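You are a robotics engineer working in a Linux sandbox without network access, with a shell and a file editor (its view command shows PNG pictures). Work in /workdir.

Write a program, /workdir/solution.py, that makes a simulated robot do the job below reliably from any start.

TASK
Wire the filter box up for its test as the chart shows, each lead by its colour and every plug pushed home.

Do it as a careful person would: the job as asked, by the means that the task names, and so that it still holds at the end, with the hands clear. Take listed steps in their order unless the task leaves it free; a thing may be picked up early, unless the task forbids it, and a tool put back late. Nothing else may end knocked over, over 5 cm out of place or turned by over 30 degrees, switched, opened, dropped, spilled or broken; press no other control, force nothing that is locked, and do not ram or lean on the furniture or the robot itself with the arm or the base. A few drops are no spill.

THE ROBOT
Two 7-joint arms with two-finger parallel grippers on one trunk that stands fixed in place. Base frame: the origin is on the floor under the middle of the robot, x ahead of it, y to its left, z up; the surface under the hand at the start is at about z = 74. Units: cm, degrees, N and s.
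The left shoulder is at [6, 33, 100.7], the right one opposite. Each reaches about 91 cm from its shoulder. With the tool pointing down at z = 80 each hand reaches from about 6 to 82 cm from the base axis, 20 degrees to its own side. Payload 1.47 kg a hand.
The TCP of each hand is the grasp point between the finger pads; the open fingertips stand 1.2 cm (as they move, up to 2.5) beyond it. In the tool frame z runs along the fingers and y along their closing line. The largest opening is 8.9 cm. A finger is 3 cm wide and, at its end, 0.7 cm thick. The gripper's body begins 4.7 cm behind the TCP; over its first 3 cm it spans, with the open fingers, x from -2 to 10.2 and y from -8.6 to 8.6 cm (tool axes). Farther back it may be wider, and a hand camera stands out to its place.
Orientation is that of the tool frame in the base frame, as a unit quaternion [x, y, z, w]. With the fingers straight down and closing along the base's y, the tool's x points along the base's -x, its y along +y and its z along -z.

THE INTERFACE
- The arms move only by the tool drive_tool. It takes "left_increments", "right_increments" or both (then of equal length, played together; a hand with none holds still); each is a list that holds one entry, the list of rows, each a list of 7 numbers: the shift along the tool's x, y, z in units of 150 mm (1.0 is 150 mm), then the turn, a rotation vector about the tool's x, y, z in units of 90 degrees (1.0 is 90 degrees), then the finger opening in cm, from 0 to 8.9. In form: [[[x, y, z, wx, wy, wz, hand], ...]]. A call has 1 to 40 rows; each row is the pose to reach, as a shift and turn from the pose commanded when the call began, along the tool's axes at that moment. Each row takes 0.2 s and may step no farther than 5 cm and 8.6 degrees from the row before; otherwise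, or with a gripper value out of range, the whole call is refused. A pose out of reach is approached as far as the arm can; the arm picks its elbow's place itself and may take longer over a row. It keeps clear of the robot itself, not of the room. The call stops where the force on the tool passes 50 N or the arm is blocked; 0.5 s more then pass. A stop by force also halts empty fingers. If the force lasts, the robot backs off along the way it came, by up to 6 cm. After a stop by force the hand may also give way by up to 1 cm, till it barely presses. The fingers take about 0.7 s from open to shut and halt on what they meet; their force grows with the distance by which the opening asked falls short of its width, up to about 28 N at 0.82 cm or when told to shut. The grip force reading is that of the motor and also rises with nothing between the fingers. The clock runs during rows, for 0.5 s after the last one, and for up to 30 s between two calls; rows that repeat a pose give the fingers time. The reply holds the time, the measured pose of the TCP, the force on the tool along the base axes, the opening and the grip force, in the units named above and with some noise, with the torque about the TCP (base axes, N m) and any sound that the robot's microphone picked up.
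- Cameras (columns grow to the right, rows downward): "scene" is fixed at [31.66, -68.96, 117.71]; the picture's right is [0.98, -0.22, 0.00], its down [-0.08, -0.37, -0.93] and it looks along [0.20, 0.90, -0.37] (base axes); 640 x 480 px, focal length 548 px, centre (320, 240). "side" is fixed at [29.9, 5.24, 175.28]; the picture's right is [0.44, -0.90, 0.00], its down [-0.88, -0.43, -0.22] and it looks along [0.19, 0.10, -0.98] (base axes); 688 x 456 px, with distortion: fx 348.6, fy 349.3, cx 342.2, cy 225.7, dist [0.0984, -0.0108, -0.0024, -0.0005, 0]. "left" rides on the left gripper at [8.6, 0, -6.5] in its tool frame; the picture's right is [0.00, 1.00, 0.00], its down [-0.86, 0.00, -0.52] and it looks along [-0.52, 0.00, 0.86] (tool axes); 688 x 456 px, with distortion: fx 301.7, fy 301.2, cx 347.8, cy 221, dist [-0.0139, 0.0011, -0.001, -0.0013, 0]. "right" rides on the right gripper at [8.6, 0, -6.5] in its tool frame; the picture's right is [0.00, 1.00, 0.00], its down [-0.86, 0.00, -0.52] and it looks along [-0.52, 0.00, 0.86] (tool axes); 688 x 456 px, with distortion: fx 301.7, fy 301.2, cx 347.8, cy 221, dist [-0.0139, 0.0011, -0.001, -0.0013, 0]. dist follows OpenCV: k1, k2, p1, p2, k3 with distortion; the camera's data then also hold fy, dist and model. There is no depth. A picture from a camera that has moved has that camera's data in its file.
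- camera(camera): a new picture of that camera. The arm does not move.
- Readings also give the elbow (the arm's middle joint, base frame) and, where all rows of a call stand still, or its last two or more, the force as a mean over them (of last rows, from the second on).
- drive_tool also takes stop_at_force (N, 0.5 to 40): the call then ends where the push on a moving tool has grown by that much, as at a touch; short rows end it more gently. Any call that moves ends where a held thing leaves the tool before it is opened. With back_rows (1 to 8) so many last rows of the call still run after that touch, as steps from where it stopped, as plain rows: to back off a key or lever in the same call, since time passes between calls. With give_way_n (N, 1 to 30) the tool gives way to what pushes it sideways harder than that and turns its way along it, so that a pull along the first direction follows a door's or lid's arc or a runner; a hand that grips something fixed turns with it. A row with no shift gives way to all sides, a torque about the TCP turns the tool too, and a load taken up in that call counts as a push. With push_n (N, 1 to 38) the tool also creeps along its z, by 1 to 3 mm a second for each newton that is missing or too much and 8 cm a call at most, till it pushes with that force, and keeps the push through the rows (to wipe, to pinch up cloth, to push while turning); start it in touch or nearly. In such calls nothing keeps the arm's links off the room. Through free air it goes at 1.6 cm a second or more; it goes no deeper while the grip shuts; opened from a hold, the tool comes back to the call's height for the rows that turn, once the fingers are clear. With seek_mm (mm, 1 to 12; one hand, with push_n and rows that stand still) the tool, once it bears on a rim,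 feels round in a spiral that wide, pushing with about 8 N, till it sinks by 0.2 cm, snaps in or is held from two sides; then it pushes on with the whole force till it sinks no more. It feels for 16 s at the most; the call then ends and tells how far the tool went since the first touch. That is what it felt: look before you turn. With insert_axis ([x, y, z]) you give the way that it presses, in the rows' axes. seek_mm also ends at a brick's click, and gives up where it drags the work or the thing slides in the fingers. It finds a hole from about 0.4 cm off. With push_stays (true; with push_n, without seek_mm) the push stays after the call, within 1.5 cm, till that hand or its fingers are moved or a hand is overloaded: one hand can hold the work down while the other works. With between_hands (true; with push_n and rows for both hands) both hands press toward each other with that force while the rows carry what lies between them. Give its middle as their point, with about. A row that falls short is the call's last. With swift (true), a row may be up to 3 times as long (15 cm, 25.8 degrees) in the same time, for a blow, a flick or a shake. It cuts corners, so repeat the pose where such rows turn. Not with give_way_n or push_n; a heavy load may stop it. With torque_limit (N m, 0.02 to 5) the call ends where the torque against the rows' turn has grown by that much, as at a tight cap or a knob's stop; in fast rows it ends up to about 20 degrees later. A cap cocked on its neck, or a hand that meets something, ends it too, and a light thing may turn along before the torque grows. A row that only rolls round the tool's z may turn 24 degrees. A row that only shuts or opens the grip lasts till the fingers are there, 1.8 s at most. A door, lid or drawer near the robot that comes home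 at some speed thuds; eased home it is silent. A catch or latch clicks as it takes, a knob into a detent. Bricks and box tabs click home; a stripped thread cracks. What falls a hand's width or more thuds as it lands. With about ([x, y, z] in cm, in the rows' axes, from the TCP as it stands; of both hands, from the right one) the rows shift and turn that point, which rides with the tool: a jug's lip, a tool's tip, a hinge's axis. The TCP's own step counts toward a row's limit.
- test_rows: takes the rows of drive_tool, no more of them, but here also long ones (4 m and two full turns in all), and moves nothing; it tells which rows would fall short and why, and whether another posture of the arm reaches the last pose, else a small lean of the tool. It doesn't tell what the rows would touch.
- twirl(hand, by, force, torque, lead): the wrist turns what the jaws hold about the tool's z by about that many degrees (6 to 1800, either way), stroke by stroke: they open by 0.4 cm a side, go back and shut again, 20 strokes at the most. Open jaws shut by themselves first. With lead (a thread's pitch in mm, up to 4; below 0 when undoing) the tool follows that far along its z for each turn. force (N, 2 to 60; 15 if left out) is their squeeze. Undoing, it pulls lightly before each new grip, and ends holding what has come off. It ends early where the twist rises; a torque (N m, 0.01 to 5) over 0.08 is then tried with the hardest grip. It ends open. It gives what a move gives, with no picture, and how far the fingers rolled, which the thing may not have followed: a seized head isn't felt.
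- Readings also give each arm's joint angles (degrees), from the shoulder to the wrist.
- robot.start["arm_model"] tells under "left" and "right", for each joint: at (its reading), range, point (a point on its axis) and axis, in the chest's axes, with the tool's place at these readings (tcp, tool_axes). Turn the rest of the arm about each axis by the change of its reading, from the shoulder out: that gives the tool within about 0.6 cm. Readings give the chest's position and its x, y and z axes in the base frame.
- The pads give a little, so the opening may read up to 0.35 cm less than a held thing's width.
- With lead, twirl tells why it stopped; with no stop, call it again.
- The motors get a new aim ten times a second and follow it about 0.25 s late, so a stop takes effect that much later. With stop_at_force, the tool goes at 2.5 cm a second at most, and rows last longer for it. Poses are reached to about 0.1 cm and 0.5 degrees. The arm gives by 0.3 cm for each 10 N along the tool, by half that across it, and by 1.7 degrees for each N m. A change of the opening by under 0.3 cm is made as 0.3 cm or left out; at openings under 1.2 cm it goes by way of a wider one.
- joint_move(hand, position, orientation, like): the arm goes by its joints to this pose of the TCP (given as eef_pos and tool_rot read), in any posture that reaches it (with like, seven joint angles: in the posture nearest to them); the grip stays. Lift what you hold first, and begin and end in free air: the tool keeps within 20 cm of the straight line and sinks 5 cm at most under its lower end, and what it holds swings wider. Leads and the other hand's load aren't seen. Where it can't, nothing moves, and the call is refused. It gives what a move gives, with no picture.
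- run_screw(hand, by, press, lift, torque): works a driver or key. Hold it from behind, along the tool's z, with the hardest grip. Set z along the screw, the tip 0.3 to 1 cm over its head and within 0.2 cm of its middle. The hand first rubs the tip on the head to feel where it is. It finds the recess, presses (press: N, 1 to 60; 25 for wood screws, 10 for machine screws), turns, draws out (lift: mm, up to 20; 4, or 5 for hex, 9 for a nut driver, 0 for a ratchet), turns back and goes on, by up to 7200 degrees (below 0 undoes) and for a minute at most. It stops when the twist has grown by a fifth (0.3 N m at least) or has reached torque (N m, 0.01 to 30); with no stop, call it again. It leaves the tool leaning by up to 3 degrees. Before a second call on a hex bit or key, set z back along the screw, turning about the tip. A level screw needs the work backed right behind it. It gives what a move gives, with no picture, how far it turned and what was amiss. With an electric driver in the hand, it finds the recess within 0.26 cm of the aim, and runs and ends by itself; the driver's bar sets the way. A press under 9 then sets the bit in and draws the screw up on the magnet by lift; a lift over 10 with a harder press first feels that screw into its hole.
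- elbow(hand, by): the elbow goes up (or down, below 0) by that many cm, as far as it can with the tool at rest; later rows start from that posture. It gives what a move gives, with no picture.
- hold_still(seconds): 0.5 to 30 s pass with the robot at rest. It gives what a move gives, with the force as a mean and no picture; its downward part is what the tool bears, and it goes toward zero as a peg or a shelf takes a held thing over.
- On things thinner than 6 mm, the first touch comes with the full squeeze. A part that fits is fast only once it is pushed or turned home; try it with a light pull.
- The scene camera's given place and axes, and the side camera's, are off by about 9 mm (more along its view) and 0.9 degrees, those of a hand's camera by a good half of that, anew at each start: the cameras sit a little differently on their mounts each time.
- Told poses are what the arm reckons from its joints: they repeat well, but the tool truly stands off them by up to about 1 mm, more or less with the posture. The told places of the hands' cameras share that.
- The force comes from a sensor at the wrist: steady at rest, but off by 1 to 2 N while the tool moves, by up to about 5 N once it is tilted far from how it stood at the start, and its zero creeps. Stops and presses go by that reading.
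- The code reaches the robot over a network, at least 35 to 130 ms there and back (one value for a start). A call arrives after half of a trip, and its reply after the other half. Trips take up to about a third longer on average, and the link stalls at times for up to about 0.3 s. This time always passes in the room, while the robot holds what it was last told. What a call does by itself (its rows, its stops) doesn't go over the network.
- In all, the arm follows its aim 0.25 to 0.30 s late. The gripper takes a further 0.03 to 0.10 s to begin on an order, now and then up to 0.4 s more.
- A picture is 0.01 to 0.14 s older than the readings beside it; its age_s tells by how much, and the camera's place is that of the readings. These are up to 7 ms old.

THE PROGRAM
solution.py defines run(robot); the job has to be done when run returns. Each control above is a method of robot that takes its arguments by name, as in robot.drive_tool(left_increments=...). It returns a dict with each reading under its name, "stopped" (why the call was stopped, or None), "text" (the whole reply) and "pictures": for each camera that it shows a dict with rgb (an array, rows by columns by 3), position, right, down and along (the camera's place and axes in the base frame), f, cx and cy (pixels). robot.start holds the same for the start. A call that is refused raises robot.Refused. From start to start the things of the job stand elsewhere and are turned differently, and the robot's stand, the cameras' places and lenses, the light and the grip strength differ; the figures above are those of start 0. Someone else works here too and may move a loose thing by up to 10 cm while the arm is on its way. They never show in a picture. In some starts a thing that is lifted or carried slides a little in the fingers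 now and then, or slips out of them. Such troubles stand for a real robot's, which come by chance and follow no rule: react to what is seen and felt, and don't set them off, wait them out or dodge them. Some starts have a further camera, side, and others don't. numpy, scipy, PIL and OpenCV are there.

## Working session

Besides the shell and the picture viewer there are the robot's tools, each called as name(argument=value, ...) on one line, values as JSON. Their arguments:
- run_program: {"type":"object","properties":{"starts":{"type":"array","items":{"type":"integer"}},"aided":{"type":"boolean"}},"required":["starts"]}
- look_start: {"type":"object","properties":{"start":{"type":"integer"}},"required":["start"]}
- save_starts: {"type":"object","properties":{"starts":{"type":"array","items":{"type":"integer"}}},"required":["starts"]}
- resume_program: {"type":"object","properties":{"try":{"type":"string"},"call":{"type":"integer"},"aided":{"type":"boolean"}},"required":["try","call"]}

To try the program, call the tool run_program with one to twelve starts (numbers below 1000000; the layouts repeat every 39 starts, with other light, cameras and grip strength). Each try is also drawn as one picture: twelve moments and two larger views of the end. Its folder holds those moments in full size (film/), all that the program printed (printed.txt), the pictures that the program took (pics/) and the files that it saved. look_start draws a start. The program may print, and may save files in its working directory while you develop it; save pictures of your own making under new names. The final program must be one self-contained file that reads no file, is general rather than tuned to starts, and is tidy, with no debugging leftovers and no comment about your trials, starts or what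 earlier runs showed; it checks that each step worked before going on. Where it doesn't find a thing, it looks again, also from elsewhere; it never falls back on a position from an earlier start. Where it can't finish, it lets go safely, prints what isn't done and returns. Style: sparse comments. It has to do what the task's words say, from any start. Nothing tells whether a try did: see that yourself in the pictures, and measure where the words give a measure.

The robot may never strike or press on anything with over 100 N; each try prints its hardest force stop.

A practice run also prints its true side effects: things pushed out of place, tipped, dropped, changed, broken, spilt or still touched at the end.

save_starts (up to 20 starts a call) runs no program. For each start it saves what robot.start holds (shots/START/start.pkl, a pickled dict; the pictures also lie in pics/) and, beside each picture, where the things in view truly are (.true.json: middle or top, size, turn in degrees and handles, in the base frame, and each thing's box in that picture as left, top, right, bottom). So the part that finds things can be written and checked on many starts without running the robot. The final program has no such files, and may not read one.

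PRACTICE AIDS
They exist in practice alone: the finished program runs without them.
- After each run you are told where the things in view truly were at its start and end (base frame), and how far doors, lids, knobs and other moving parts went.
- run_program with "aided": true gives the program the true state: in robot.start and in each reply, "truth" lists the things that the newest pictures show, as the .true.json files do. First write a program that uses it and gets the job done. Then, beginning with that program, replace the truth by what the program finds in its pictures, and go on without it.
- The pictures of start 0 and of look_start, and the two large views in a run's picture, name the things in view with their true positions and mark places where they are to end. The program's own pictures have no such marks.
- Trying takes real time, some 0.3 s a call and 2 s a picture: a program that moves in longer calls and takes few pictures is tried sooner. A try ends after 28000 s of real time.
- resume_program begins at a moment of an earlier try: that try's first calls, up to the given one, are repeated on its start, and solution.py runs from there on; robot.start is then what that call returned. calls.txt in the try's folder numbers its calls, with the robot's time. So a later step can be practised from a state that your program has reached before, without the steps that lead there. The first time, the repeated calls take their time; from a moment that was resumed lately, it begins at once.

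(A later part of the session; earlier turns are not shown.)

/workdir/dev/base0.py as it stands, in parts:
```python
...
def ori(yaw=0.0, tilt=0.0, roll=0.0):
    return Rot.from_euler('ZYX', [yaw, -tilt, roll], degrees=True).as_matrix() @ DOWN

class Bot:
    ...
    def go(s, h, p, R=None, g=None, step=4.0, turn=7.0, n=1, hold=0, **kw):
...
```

View /workdir/tmp/v.png

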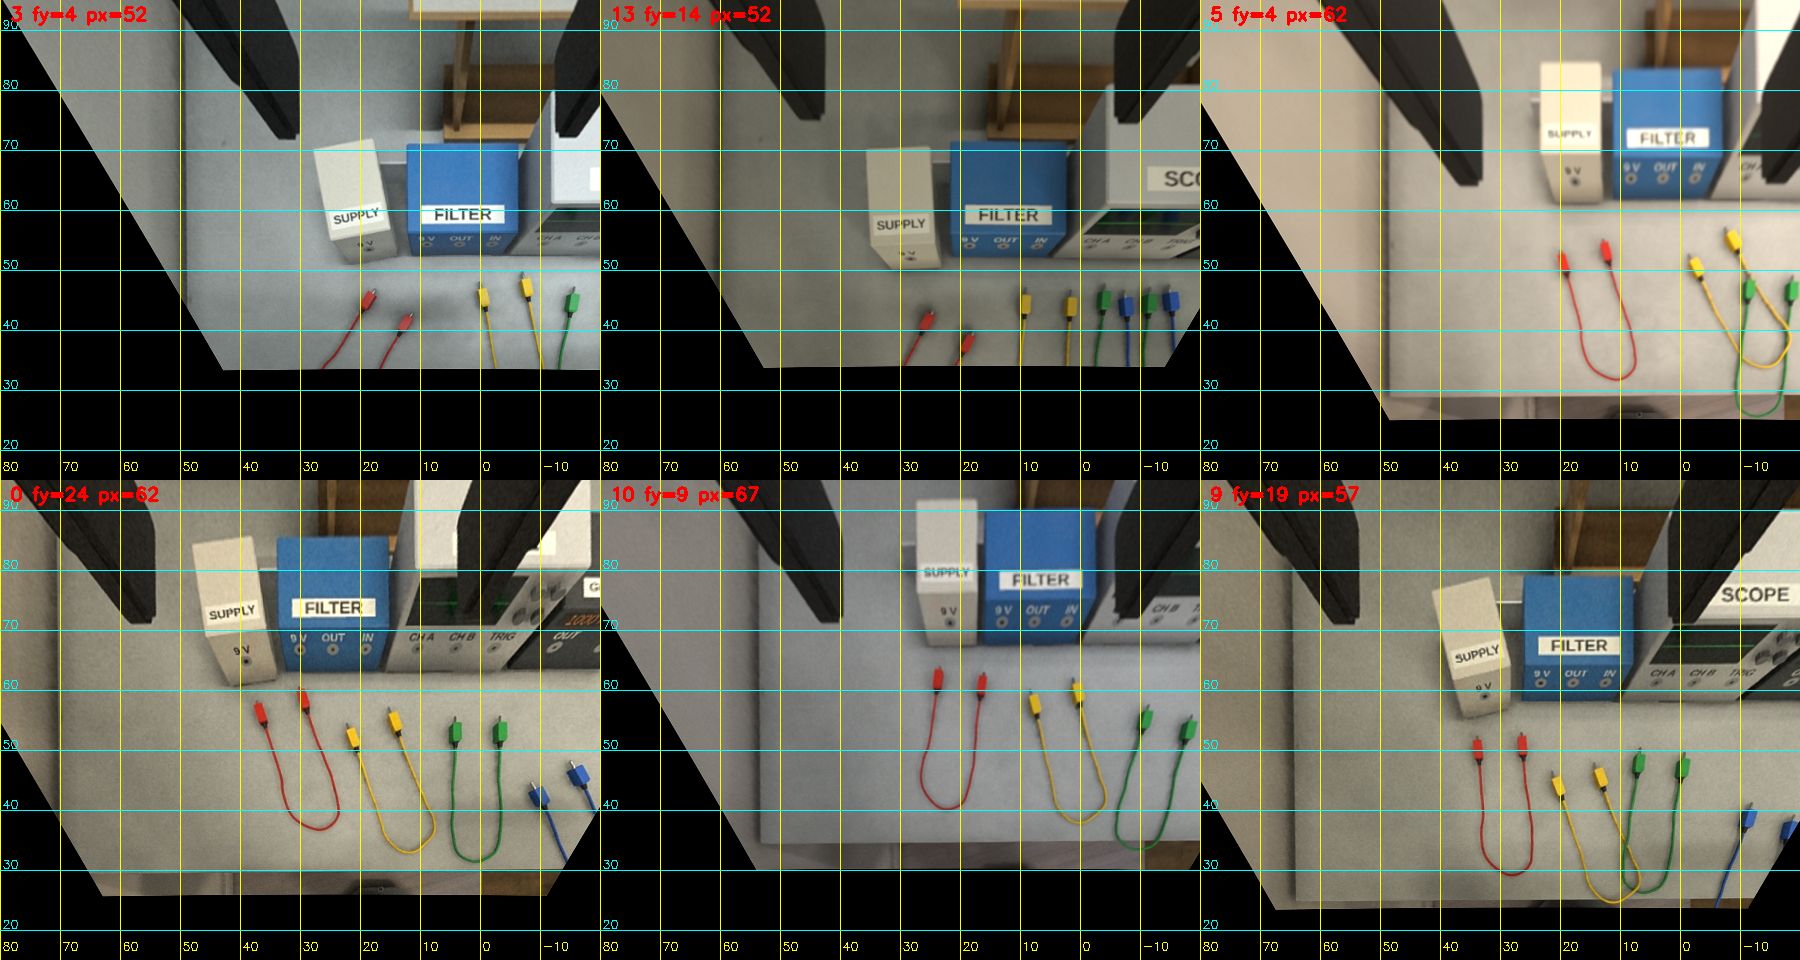

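```bash
cd /workdir; cat > dev/e7.py <<'E'
def note(b): return [l[:200] for l in b.last['text'].split(chr(10)) if not l.startswith(('left_','right_','left j','right j','chest','clock'))]
def run(robot):
    b = Bot(robot); b.v=False; out=[]
    def rec(tag):
        out.append((tag,b.cmd['left'],b.last['left_joint angles'],b.last['left_elbow'])); print(tag,b.cmd['left'][0].round(0),b.last['left_joint angles'],b.last['left_elbow'],b.last['clock'],note(b))
    def up(by=20):
        b.last=robot.elbow(hand='left',by=by); rec('elbow')
    rec('start'); b.go('right',[40,-35,100],ori(-10,15))
    b.go('left',[42,15,95],ori(0,15)); rec('go'); up()
    b.go('left',[42,15,95],ori(0,15),hold=10); rec('still')
    for p,yaw in (([42,15,84],0),([38,12,84],-25),([38,12,79],-25),([38,12,85],-25),([48,17,84],0),([38,5,84],30),([48,0,84],0),([42,15,95],0)):
        b.go('left',p,ori(yaw,15)); rec('go')
    up()
    for p,yaw in (([36,15,84],0),([48,30,84],0),([48,36,84],0),([48,36,84],-20),([48,36,84],25),([55,10,84],0),([40,20,100],0)):
        b.go('left',p,ori(yaw,15)); rec('go'); up()
    b.last=robot.elbow(hand='left',by=-3); rec('down')
    pickle.dump((robot.start['arm_model'],out),open('out.pkl','wb'))
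E
cat dev/base0.py dev/e7.py > solution.py
```

```text
(no output)
```

run_program(starts=[0], aided=true)

```text
start 0: the program ran to its end; ended at 39 s after 28 calls; force stops 0; side effects: none; picture: runs/011_start0/film.png
truly, at the start (base frame, cm): red lead middle [44.4, 28.3, 74.3]; red plug middle [54.9, 35.5, 74.7], turned -72.0 degrees; red plug middle [57.1, 28.6, 74.7], turned -72.0 degrees; yellow lead middle [40.6, 13.1, 74.3]; yellow plug middle [51.0, 20.8, 74.7], turned -70.0 degrees; yellow plug middle [53.5, 14.1, 74.7], turned -70.0 degrees; green lead middle [39.4, 0.6, 74.3]; green plug middle [51.7, 4.2, 74.7], turned -90.0 degrees; green plug middle [51.7, -3.0, 74.7], turned -90.0 degrees; blue lead middle [32.0, -18.0, 74.2]; blue plug middle [41.3, -9.1, 74.7], turned -63.0 degrees; blue plug middle [44.7, -15.5, 74.7], turned -63.0 degrees; signal generator middle [67.5, -12.5, 78.7], turned -90.0 degrees; oscilloscope middle [67.6, 6.0, 80.7], turned -90.0 degrees; power unit middle [66.3, 37.5, 78.2], turned -82.0 degrees; filter box middle [68.0, 24.0, 77.7], turned -90.0 degrees
truly, at the end (base frame, cm): red lead middle [44.4, 28.3, 74.3]; red plug middle [54.9, 35.5, 74.7], turned -72.0 degrees; red plug middle [57.1, 28.6, 74.7], turned -72.0 degrees; yellow lead middle [40.6, 13.1, 74.3]; yellow plug middle [51.0, 20.8, 74.7], turned -70.0 degrees; yellow plug middle [53.5, 14.1, 74.7], turned -70.0 degrees; green lead middle [39.4, 0.6, 74.3]; green plug middle [51.7, 4.2, 74.7], turned -90.0 degrees; green plug middle [51.7, -3.0, 74.7], turned -90.0 degrees; blue lead middle [32.0, -18.0, 74.2]; blue plug middle [41.3, -9.1, 74.7], turned -63.0 degrees; blue plug middle [44.7, -15.5, 74.7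], turned -63.0 degrees; filter box middle [68.0, 24.0, 77.7], turned -90.0 degrees; oscilloscope middle [67.6, 6.0, 80.7], turned -90.0 degrees; power unit middle [66.3, 37.5, 78.2], turned -82.0 degrees; signal generator middle [67.5, -12.5, 78.7], turned -90.0 degrees
.9, -28.0, 23.0, -150.0] [7.3, 37.69, 130.12] 12.3 []
go [48. 17. 84.] [63.5, 1.3, -41.9, 144.3, -12.4, 21.1, -147.2] [11.21, 30.51, 129.88] 13.7 []
go [38.  5. 84.] [74.4, 1.9, -28.1, 139.7, -23.1, 37.3, -85.2] [9.89, 28.3, 129.81] 15.3 []
go [48.  0. 84.] [65.9, 17.3, -25.9, 123.8, -5.4, 29.5, -133.9] [13.51, 21.89, 127.31] 16.9 []
go [42. 15. 95.] [62.4, -24.4, -31.0, 143.9, -27.8, 47.3, -130.6] [4.7, 41.3, 129.2] 18.4 []
elbow [42. 15. 95.] [46.3, -21.5, -16.0, 144.3, -19.0, 45.0, -137.2] [2.89, 38.41, 129.81] 19.6 ['left hand out of reach, approached as far as the arm can: row 1']
go [36. 15. 84.] [43.3, -17.0, -11.7, 161.4, -27.5, 25.0, -124.4] [4.1, 36.29, 130.2] 20.9 []
elbow [36. 15. 84.] [43.3, -17.0, -11.8, 161.4, -27.5, 24.9, -124.5] [4.1, 36.29, 130.2] 21.8 ['left hand out of reach, approached as far as the arm can: row 1']
go [48. 30. 84.] [40.6, -5.1, -37.7, 150.6, -11.2, 19.0, -167.4] [9.21, 34.41, 130.29] 23.4 []
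elbow [48. 30. 84.] [40.4, -5.1, -37.5, 150.6, -11.7, 18.9, -166.9] [9.3, 34.41, 130.29] 24.3 ['left hand out of reach, approached as far as the arm can: row 1']
go [48. 36. 84.] [47.8, -6.7, -53.9, 150.6, -11.2, 18.9, -176.7] [8.88, 36.1, 130.2] 25.2 []
elbow [48. 36. 84.] [47.6, -6.7, -53.8, 150.5, -11.4, 18.9, -176.5] [8.88, 36.1, 130.2] 26.1 ['left hand out of reach, approached as far as the arm can: row 1']
go [48. 36. 84.] [75.3, -27.9, -86.3, 146.9, -44.9, 28.5, -175.1] [7.71, 47.28, 126.8] 27.3 []
elbow [48. 36. 84.] [75.2, -27.7, -86.3, 146.9, -44.7, 28.5, -175.1] [7.7, 47.19, 126.79] 28.2 ['left hand out of reach, approached as far as the arm can: row 1']
go [48. 36. 84.] [69.4, -11.6, -75.0, 147.8, -38.9, 25.7, -127.8] [9.21, 39.01, 129.69] 30.2 []
elbow [48. 36. 84.] [28.2, -4.4, -32.4, 149.3, -20.8, 21.6, -141.0] [9.3, 34.39, 130.32] 31.6 ['left hand out of reach, approached as far as the arm can: row 1']
go [55. 10. 84.] [39.4, 16.3, -13.0, 124.2, -7.6, 26.7, -146.5] [16.9, 25.61, 127.41] 33.6 []
elbow [55. 10. 84.] [39.3, 16.1, -13.0, 124.3, -7.6, 26.6, -146.5] [16.78, 25.6, 127.41] 34.5 ['left hand out of reach, approached as far as the arm can: row 1']
go [ 40.  20. 100.] [41.0, -34.2, -14.6, 145.4, -18.5, 55.6, -143.4] [-2.39, 42.01, 127.79] 36.5 []
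elbow [ 40.  20. 100.] [41.0, -33.9, -14.6, 145.1, -18.4, 55.8, -143.5] [-2.3, 42.02, 127.79] 37.3 ['left hand out of reach, approached as far as the arm can: row 1']
down [ 40.  20. 100.] [69.5, -42.1, -36.7, 143.3, -37.0, 64.5, -128.1] [3.11, 49.59, 125.21] 38.6 []
```

```bash
cd /workdir; ls; ls dev runs; cat dev/base0.py dev/aid.py dev/e5.py dev/geo.py
```

```text
dev
pics
runs
shots
solution.py
start0
tmp
dev:
aid.py
base0.py
e1.py
e2.py
e3.py
e4.py
e5.py
e6.py
e7.py
geo.py
m2.py
mont.py
show.py
t1.py
t2.py
t3.py

runs:
003_start0
004_start0
005_start0
006_start0
007_start0
008_start0
009_start13
009_start27
009_start4
010_start13
011_start0
import numpy as np, cv2, pickle
from scipy.spatial.transform import Rotation as Rot

DOWN = np.diag([-1.0, 1.0, -1.0])
def ori(yaw=0.0, tilt=0.0, roll=0.0):
    return Rot.from_euler('ZYX', [yaw, -tilt, roll], degrees=True).as_matrix() @ DOWN

class Bot:
    def __init__(s, robot):
        s.r = robot; s.last = robot.start; s.cmd = {}; s.grip = {}; s.log=[]; s.v=True
        for h in ('left', 'right'):
            s.cmd[h] = s.pose(h); s.grip[h] = min(8.9, s.last[h + '_grip_width'])
    def pose(s, h):
        return np.array(s.last[h + '_eef_pos'], float), Rot.from_quat(s.last[h + '_tool_rot']).as_matrix()
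    def rows(s, h, p, R, g, step=4.0, turn=7.0, n=1):
        p0, R0 = s.cmd[h]
        d = R0.T @ (np.asarray(p, float) - p0); w = Rot.from_matrix(R0.T @ R).as_rotvec(degrees=True)
        n = max(n, int(np.ceil(np.linalg.norm(d) / step)), int(np.ceil(np.linalg.norm(w) / turn)))
        return [[*(d * k / n / 15), *(w * k / n / 90), g] for k in range(1, n + 1)]
    def go(s, h, p, R=None, g=None, step=4.0, turn=7.0, n=1, hold=0, **kw):
        if R is None: R = s.cmd[h][1]
        if g is None: g = s.grip[h]
        rows = s.rows(h, p, R, g, step, turn, n); rows += [rows[-1]] * hold
        s.last = s.r.drive_tool(**{h + '_increments': [[[float(v) for v in r] for r in rows]]}, **kw)
        s.grip[h] = g
        s.cmd[h] = s.pose(h) if (s.last['stopped'] or kw.get('push_n')) else (np.array(p, float), R)
        q, Q = s.pose(h)
        if np.linalg.norm(q-p)>1.0 or Rot.from_matrix(Q @ R.T).magnitude()>.05: s.cmd[h]=(q,Q)
        if s.v: print('go', h, np.round(p, 2), 'err', np.round(q - p, 2), np.round(Rot.from_matrix(Q @ R.T).as_rotvec(degrees=True), 2), 'F', s.last[h + '_ft_force'], 'w', s.last[h+'_grip_width'], 't', s.last['clock'], s.last['stopped'], s.last[h+'_grasp_force'], [l for l in s.last['text'].split(chr(10)) if not l.startswith(('left','right','chest','clock'))])
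        return s.last
    def pic(s, c, tag=''):
        r = s.r.camera(camera=c); s.lp = r
        d = dict(r['pictures'][c]); d['cam'] = c; d['tag'] = tag; d['truth'] = r.get('truth')
        for h in ('left', 'right'): d[h+'_pose'] = s.pose(h); d[h+'_w'] = s.last[h+'_grip_width']
        s.log.append(d)
        return d
    def save(s):
        pickle.dump(s.log, open('log.pkl', 'wb'))
def tr(b, name, near):
    T=[t for t in b.last['truth'] if t['name']==name]
    if not T: return None
    t=min(T,key=lambda t:np.linalg.norm(np.array(t['centre'][:2])-near[:2])); return t['centre'],t['yaw'],t['tilt']
TILT=20
def tcp_for(F, yaw, dz=0):
    R=ori(yaw,TILT); a=np.array([np.cos(np.radians(yaw)),np.sin(np.radians(yaw)),0])
    tip=np.array(F)-1.7*a+[0,0,dz]
    return tip-2.45*R[:,2],R
def grasp(b,h,name,near):
    c,yaw,_=tr(b,name,np.array(near)); yaw+=90
    a=np.array([np.cos(np.radians(yaw)),np.sin(np.radians(yaw)),0]); F=np.array(c)+1.2*a
    p,R=tcp_for(F,yaw,0)
    b.go(h,p+[0,0,5],R,g=3.2); b.pic(h,'above'); b.go(h,p+[0,0,.6])
    b.go(h,p-[0,0,1],step=.15,stop_at_force=3)
    print('touch',b.pose(h)[0]-p)
    p[2]=b.pose(h)[0][2]+.25
    b.go(h,p,R); b.pic(h,'open'); b.go(h,p,R,g=0,hold=3); b.pic(h,'shut'); print(tr(b,name,F))
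    dz=p[2]-tcp_for(F,yaw,0)[0][2]; print('dz',dz)
    b.go(h,p+[0,0,4]); b.pic(h,'lift'); print(tr(b,name,F))
    return dz
def note(b): return [l[:90] for l in b.last['text'].split(chr(10)) if not l.startswith(('left_','right_','left j','right j','chest','clock'))]
def both(b,L,R):
    n=max(len(b.rows('left',*L,8.9)),len(b.rows('right',*R,8.9)))
    b.last=b.r.drive_tool(left_increments=[[[float(v) for v in r] for r in b.rows('left',*L,8.9,n=n)]],right_increments=[[[float(v) for v in r] for r in b.rows('right',*R,8.9,n=n)]])
    for h,T in (('left',L),('right',R)):
        b.cmd[h]=b.pose(h); e=np.linalg.norm(b.cmd[h][0]-T[0]); a=np.degrees(Rot.from_matrix(b.cmd[h][1].T@T[1]).magnitude())
        if e>.3 or a>1: print('short',h,T[0],e,a,note(b))
def u(yaw): return np.array([np.cos(np.radians(yaw)),np.sin(np.radians(yaw)),0])
def tcp_for(F, yaw, dz=0):
    R=ori(yaw,20); return np.array(F)-1.9*u(yaw)+[0,0,dz]-2.45*R[:,2],R
def run(robot):
    b = Bot(robot); b.v=False
    both(b,([38,17,98],ori(0,17)),([38,-17,98],ori(0,17)))
    b.pic('left','over'); b.pic('right','over')
    T={}
    for p in b.log:
        for t in p['truth']: T[t['name']]=t
    sc=T['oscilloscope']['centre']; px=round(sc[0]-5.55); fy=sc[1]+18
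    both(b,([px-22,fy-6,116],ori(0,45)),([36,min(-25,fy-38),100],ori(0,20))); b.pic('left','chart')
    for yaw,tilt,roll,back,z in ((0,20,0,13,87),(32,20,0,14,86),(-15,8,-12,12,88),(0,36,0,11,85),(5,16,15,14,86)):
        both(b,([px-back,fy-2-yaw*.2,z],ori(yaw,tilt,roll)),([px-back,fy-31+yaw*.2,z],ori(-yaw,tilt,-roll)))
        b.pic('left','cal'); b.pic('right','cal')
    def sock(name,off):
        t=T[name]; yaw=t['yaw']+90; c=np.array(t['centre']); d=6.0 if t['size'][1]<12.5 else 5.55
        return np.r_[(c-d*u(yaw)+off*u(yaw+90))[:2],78.2],yaw
    F,O,G,P='filter box','oscilloscope','signal generator','power unit'
    plan=[('yellow',F,0,1),('yellow',O,5.6,0),('blue',O,-5.6,1),('blue',G,-3,0),('green',F,-4.8,1),('green',G,4,0),('red',P,0,1),('red',F,4.8,0)]
    park={'left':([36,36,100],ori(10,20)),'right':([36,-36,100],ori(-10,20))}
    both(b,park['left'],park['right']); cur=None
    for col,box,off,first in plan:
        S,syaw=sock(box,off); h='left' if S[1]>0 else 'right'
        if cur and cur!=h: b.go(cur,*park[cur])
        cur=h
        b.go(h,[px-16,np.clip(S[1],-30,30),94],ori(0,8),g=8.9); p=b.pic(h,'find '+col)
        for t in p['truth']: T[t['name']]=t
        S,syaw=sock(box,off)
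        C=[t for t in p['truth'] if t['name']==col+' plug' and t['centre'][2]<77]
        if not C: print('no plug',col); continue
        t=max(C,key=lambda t:t['centre'][1]); c=np.array(t['centre']); yaw=t['yaw']+90
        Fp=c+(1.4 if col=='red' else 1.2)*u(yaw); p,R=tcp_for(np.r_[Fp[:2],74.7],yaw)
        b.go(h,p+[0,0,6],R,g=2.8); t=[q for q in b.pic(h,'above '+col)['truth'] if q['name']==col+' plug']
        t=min(t,key=lambda q:np.linalg.norm(q['centre']-c))
        if np.linalg.norm(t['centre']-c)>.3:
            print('moved',c,t); c=np.array(t['centre']); yaw=t['yaw']+90
            Fp=c+(1.4 if col=='red' else 1.2)*u(yaw); p,R=tcp_for(np.r_[Fp[:2],74.7],yaw); b.go(h,p+[0,0,6],R)
        b.go(h,p+[0,0,1.8],R); b.go(h,p-[0,0,.6],R,step=.3,stop_at_force=3)
        z=b.pose(h)[0][2]; p0=p.copy(); p[2]=z+.22; b.go(h,p,R); b.pic(h,'open '+col); b.go(h,p,R,g=0,hold=2); b.pic(h,'shut '+col)
        w=b.last[h+'_grip_width'],b.last[h+'_grasp_force']; dz=p[2]-p0[2]
        b.go(h,p+[0,0,6]-1.5*u(0),R); n1=note(b)
        q,R=tcp_for(S,syaw,dz); a=u(syaw)
        b.go(h,q-5*a+[0,0,2.5]+1.0*u(syaw+90),R,step=2.5); n1+=note(b); b.pic(h,'look '+col)
        b.go(h,q-3.5*a,R); n1+=note(b); t2=[(q['centre'],q['yaw'],q['tilt']) for q in b.pic(h,'pre '+col)['truth'] if q['name']==col+' plug' and q['centre'][2]>77 and q['centre'][0]<S[0]-3]
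        b.go(h,q-1.6*a,R); t0=b.last['clock']
        b.go(h,q-1.6*a,R,n=3,push_n=20,seek_mm=6,insert_axis=[float(v) for v in R.T@a]); n2=note(b)
        print(col,h,c,yaw,t['tilt'],'dz %.2f'%dz,w,n1,S.round(1),t2,(b.pose(h)[0]-q).round(2),round(b.last['clock']-t0,1),n2[:-1])
        p=b.pose(h)[0]; b.go(h,p,g=2.8,hold=1); b.go(h,p+[0,0,5]-2*a); b.pic(h,'out '+col)
    both(b,([px-18,fy-2,95],ori(0,15)),([px-18,fy-32,95],ori(0,15))); b.pic('left','end'); b.pic('right','end')
    b.save()
import numpy as np, cv2, pickle
from scipy.spatial.transform import Rotation as Rot
def camRt(p, e=None):
    R=np.array([p['right'],p['down'],p['along']],float).T
    u,_,v=np.linalg.svd(R); R=u@v
    t=np.array(p['position'],float)
    if e is not None:
        t=t+R@e[:3]; R=R@Rot.from_rotvec(np.radians(e[3:6])).as_matrix()
    return R,t
def proj(p,X,e=None):
    R,t=camRt(p,e); c=(np.asarray(X,float)-t)@R
    x=c[...,0]/c[...,2]; y=c[...,1]/c[...,2]
    k1,k2,p1,p2,k3=p.get('dist',[0]*5); r2=x*x+y*y; s=1+k1*r2+k2*r2*r2+k3*r2**3
    xd=x*s+2*p1*x*y+p2*(r2+2*x*x); yd=y*s+p1*(r2+2*y*y)+2*p2*x*y
    return np.stack([p['f']*xd+p['cx'],p.get('fy',p['f'])*yd+p['cy']],-1)
def rect(p,o,u,v,W,H,res,e=None):
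    a=(np.arange(int(W*res))+.5)/res-W/2; b=(np.arange(int(H*res))+.5)/res-H/2
    X=np.asarray(o)+a[None,:,None]*np.asarray(u)+b[:,None,None]*np.asarray(v)
    q=proj(p,X,e).astype(np.float32)
    return cv2.remap(p['rgb'],q[...,0],q[...,1],cv2.INTER_CUBIC)
```

```bash
cd /workdir; cat dev/t2.py dev/e7.py; cat runs/011_start0/printed.txt | head -80; cat dev/show.py dev/mont.py
```

```text
from geo import *
from scipy.optimize import least_squares
L=pickle.load(open('/workdir/runs/004_start0/log.pkl','rb'))
S={'sup':([60.35,36.7,78.2],8,(.55,.38,.12),.3),'f9':([62,28.8,78.2],0,(.08,.42,.12),.3),'fo':([62,24,78.2],0,(.08,.42,.12),.22),'fi':([62,19.2,78.2],0,(.08,.42,.12),.22),
'a':([62,11.6,78.2],0,(.45,.38,.1),.22),'b':([62,6,78.2],0,(.45,.38,.1),.22),'t':([62,.4,78.2],0,(.45,.38,.1),.22),'go':([62,-8.5,78.2],0,(.18,.42,.1),.22),'gs':([62,-15.5,78.2],0,(.18,.42,.1),.22)}
res=24
def templ(lv,rh,R=.85):
    n=int(2.1*res)|1; a=(np.arange(n)-n//2)/res; r=np.hypot(a[:,None],a[None])
    s=lambda x:np.clip(x*res/1.5+.5,0,1)
    return (lv[2]+(lv[1]-lv[2])*s(r-rh)+(lv[0]-lv[1])*s(r-R)).astype(np.float32)
def find(p,X,yaw,lv,rh,e,W,R=.85):
    u=np.array([np.sin(np.radians(yaw)),-np.cos(np.radians(yaw)),0]); v=np.array([0,0,-1.])
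    im=rect(p,X,u,v,W,W,res,e)[...,0].astype(np.float32); T=templ(lv,rh,R)
    c=cv2.matchTemplate(im,T,cv2.TM_CCOEFF_NORMED); j,i=np.unravel_index(c.argmax(),c.shape)
    if not(0<i<c.shape[1]-1 and 0<j<c.shape[0]-1): return None,0
    di=(c[j,i-1]-c[j,i+1])/(2*(c[j,i-1]-2*c[j,i]+c[j,i+1])); dj=(c[j-1,i]-c[j+1,i])/(2*(c[j-1,i]-2*c[j,i]+c[j+1,i]))
    a=(i+di+T.shape[0]//2+.5)/res-W/2; b=(j+dj+T.shape[0]//2+.5)/res-W/2
    return proj(p,np.array(X)+a*u+b*v,e),c.max()
K=list(S); x=np.r_[np.zeros(12),np.array([S[k][0] for k in K]).ravel()]
for it,W in enumerate((5,3,3)):
    obs=[]
    for n,p in enumerate(L):
        if p['cam']=='scene': continue
        h=0 if p['cam']=='left' else 6
        for m,k in enumerate(K):
            X=x[12+3*m:15+3*m]; q=proj(p,X,x[h:h+6])
            if not(15<q[0]<673 and 15<q[1]<440): continue
            q,sc=find(p,X,*S[k][1:],x[h:h+6],W)
            if sc>.8: obs.append((n,h,m,q,sc))
    def f(x):
        r=[proj(L[n],x[12+3*m:15+3*m],x[h:h+6])-q for n,h,m,q,_ in obs]
        return np.r_[np.ravel(r),x[:12]/.5*.3]
    o=least_squares(f,x,loss='soft_l1',f_scale=.5); x=o.x
    print(len(obs),np.std(o.fun))
print(x[:12].round(2).reshape(2,6)); print(x[12:].reshape(-1,3).round(2))
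for (n,h,m,q,sc),r in zip(obs,o.fun[:-12].reshape(-1,2)): print(n,K[m],round(sc,2),r.round(1),end=' | ')
print()
for R in (.75,.8,.85,.9): print(R,[round(float(find(L[4],x[12+3*m:15+3*m],*S[K[m]][1:],x[:6],3,R)[1]),3) for m in (0,2,3,5)])
np.save('/workdir/tmp/ba0.npy',x)
def note(b): return [l[:200] for l in b.last['text'].split(chr(10)) if not l.startswith(('left_','right_','left j','right j','chest','clock'))]
def run(robot):
    b = Bot(robot); b.v=False; out=[]
    def rec(tag):
        out.append((tag,b.cmd['left'],b.last['left_joint angles'],b.last['left_elbow'])); print(tag,b.cmd['left'][0].round(0),b.last['left_joint angles'],b.last['left_elbow'],b.last['clock'],note(b))
    def up(by=20):
        b.last=robot.elbow(hand='left',by=by); rec('elbow')
    rec('start'); b.go('right',[40,-35,100],ori(-10,15))
    b.go('left',[42,15,95],ori(0,15)); rec('go'); up()
    b.go('left',[42,15,95],ori(0,15),hold=10); rec('still')
    for p,yaw in (([42,15,84],0),([38,12,84],-25),([38,12,79],-25),([38,12,85],-25),([48,17,84],0),([38,5,84],30),([48,0,84],0),([42,15,95],0)):
        b.go('left',p,ori(yaw,15)); rec('go')
    up()
    for p,yaw in (([36,15,84],0),([48,30,84],0),([48,36,84],0),([48,36,84],-20),([48,36,84],25),([55,10,84],0),([40,20,100],0)):
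        b.go('left',p,ori(yaw,15)); rec('go'); up()
    b.last=robot.elbow(hand='left',by=-3); rec('down')
    pickle.dump((robot.start['arm_model'],out),open('out.pkl','wb'))
start [ 38.  26. 107.] [74.9, -45.2, -41.9, 125.5, -28.3, 91.2, -138.1] [4.7, 51.29, 124.11] 0.0 []
go [42. 15. 95.] [80.8, -30.5, -46.9, 142.4, -39.6, 53.3, -121.3] [7.89, 45.2, 127.8] 3.7 []
elbow [42. 15. 95.] [61.8, -23.9, -30.3, 143.8, -27.6, 47.4, -130.3] [4.69, 41.1, 129.29] 4.9 ['left hand out of reach, approached as far as the arm can: row 1']
still [42. 15. 95.] [61.9, -23.9, -30.4, 143.7, -27.7, 47.4, -130.3] [4.69, 41.1, 129.29] 7.7 []
go [42. 15. 84.] [61.1, -7.9, -34.7, 151.8, -28.9, 23.8, -128.2] [8.7, 34.21, 130.3] 8.8 []
go [38. 12. 84.] [66.5, -13.2, -36.4, 157.2, -27.2, 20.4, -150.5] [7.81, 36.6, 130.2] 10.2 []
go [38. 12. 79.] [70.3, -0.5, -39.3, 158.9, -16.8, 6.8, -157.3] [10.39, 30.52, 129.99] 11.3 []
go [38. 12. 85.] [66.5, -15.6, -36.1, 156.9, -28.0, 23.0, -150.0] [7.3, 37.69, 130.12] 12.3 []
go [48. 17. 84.] [63.5, 1.3, -41.9, 144.3, -12.4, 21.1, -147.2] [11.21, 30.51, 129.88] 13.7 []
go [38.  5. 84.] [74.4, 1.9, -28.1, 139.7, -23.1, 37.3, -85.2] [9.89, 28.3, 129.81] 15.3 []
go [48.  0. 84.] [65.9, 17.3, -25.9, 123.8, -5.4, 29.5, -133.9] [13.51, 21.89, 127.31] 16.9 []
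go [42. 15. 95.] [62.4, -24.4, -31.0, 143.9, -27.8, 47.3, -130.6] [4.7, 41.3, 129.2] 18.4 []
elbow [42. 15. 95.] [46.3, -21.5, -16.0, 144.3, -19.0, 45.0, -137.2] [2.89, 38.41, 129.81] 19.6 ['left hand out of reach, approached as far as the arm can: row 1']
go [36. 15. 84.] [43.3, -17.0, -11.7, 161.4, -27.5, 25.0, -124.4] [4.1, 36.29, 130.2] 20.9 []
elbow [36. 15. 84.] [43.3, -17.0, -11.8, 161.4, -27.5, 24.9, -124.5] [4.1, 36.29, 130.2] 21.8 ['left hand out of reach, approached as far as the arm can: row 1']
go [48. 30. 84.] [40.6, -5.1, -37.7, 150.6, -11.2, 19.0, -167.4] [9.21, 34.41, 130.29] 23.4 []
elbow [48. 30. 84.] [40.4, -5.1, -37.5, 150.6, -11.7, 18.9, -166.9] [9.3, 34.41, 130.29] 24.3 ['left hand out of reach, approached as far as the arm can: row 1']
go [48. 36. 84.] [47.8, -6.7, -53.9, 150.6, -11.2, 18.9, -176.7] [8.88, 36.1, 130.2] 25.2 []
elbow [48. 36. 84.] [47.6, -6.7, -53.8, 150.5, -11.4, 18.9, -176.5] [8.88, 36.1, 130.2] 26.1 ['left hand out of reach, approached as far as the arm can: row 1']
go [48. 36. 84.] [75.3, -27.9, -86.3, 146.9, -44.9, 28.5, -175.1] [7.71, 47.28, 126.8] 27.3 []
elbow [48. 36. 84.] [75.2, -27.7, -86.3, 146.9, -44.7, 28.5, -175.1] [7.7, 47.19, 126.79] 28.2 ['left hand out of reach, approached as far as the arm can: row 1']
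go [48. 36. 84.] [69.4, -11.6, -75.0, 147.8, -38.9, 25.7, -127.8] [9.21, 39.01, 129.69] 30.2 []
elbow [48. 36. 84.] [28.2, -4.4, -32.4, 149.3, -20.8, 21.6, -141.0] [9.3, 34.39, 130.32] 31.6 ['left hand out of reach, approached as far as the arm can: row 1']
go [55. 10. 84.] [39.4, 16.3, -13.0, 124.2, -7.6, 26.7, -146.5] [16.9, 25.61, 127.41] 33.6 []
elbow [55. 10. 84.] [39.3, 16.1, -13.0, 124.3, -7.6, 26.6, -146.5] [16.78, 25.6, 127.41] 34.5 ['left hand out of reach, approached as far as the arm can: row 1']
go [ 40.  20. 100.] [41.0, -34.2, -14.6, 145.4, -18.5, 55.6, -143.4] [-2.39, 42.01, 127.79] 36.5 []
elbow [ 40.  20. 100.] [41.0, -33.9, -14.6, 145.1, -18.4, 55.8, -143.5] [-2.3, 42.02, 127.79] 37.3 ['left hand out of reach, approached as far as the arm can: row 1']
down [ 40.  20. 100.] [69.5, -42.1, -36.7, 143.3, -37.0, 64.5, -128.1] [3.11, 49.59, 125.21] 38.6 []
import sys,pickle,cv2,numpy as np
sys.path.insert(0,'/workdir/dev')
from mont import mont
L=pickle.load(open(sys.argv[1]+'/log.pkl','rb'))
idx=[int(i) for i in sys.argv[2].split(',')]
ims=[]
for i in idx:
    im=L[i]['rgb'].copy(); cv2.putText(im,f"{i} {L[i].get('tag','')}",(5,20),0,0.6,(255,255,0),2); ims.append(im)
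mont(ims,int(sys.argv[3]) if len(sys.argv)>3 else 2,'/workdir/tmp/v.png',float(sys.argv[4]) if len(sys.argv)>4 else 1)
import pickle, cv2, numpy as np, sys
def load(i): return pickle.load(open(f'/workdir/shots/{i}/start.pkl','rb'))
def mont(ims, cols, name, scale=1):
    h=max(i.shape[0] for i in ims); w=max(i.shape[1] for i in ims)
    rows=(len(ims)+cols-1)//cols
    M=np.zeros((rows*h,cols*w,3),np.uint8)
    for k,i in enumerate(ims):
        M[(k//cols)*h:(k//cols)*h+i.shape[0],(k%cols)*w:(k%cols)*w+i.shape[1]]=i
    if scale!=1: M=cv2.resize(M,None,fx=scale,fy=scale,interpolation=cv2.INTER_AREA if scale<1 else cv2.INTER_CUBIC)
    cv2.imwrite(name,M[...,::-1])
if __name__=='__main__':
    for b in range(0,39,9):
        ims=[]
        for i in range(b,min(b+9,39)):
            im=load(i)['pictures']['scene']['rgb'].copy()
            cv2.putText(im,str(i),(10,30),0,1,(255,255,0),2)
            ims.append(im)
        mont(ims,3,f'/workdir/tmp/scene{b}.png')
```

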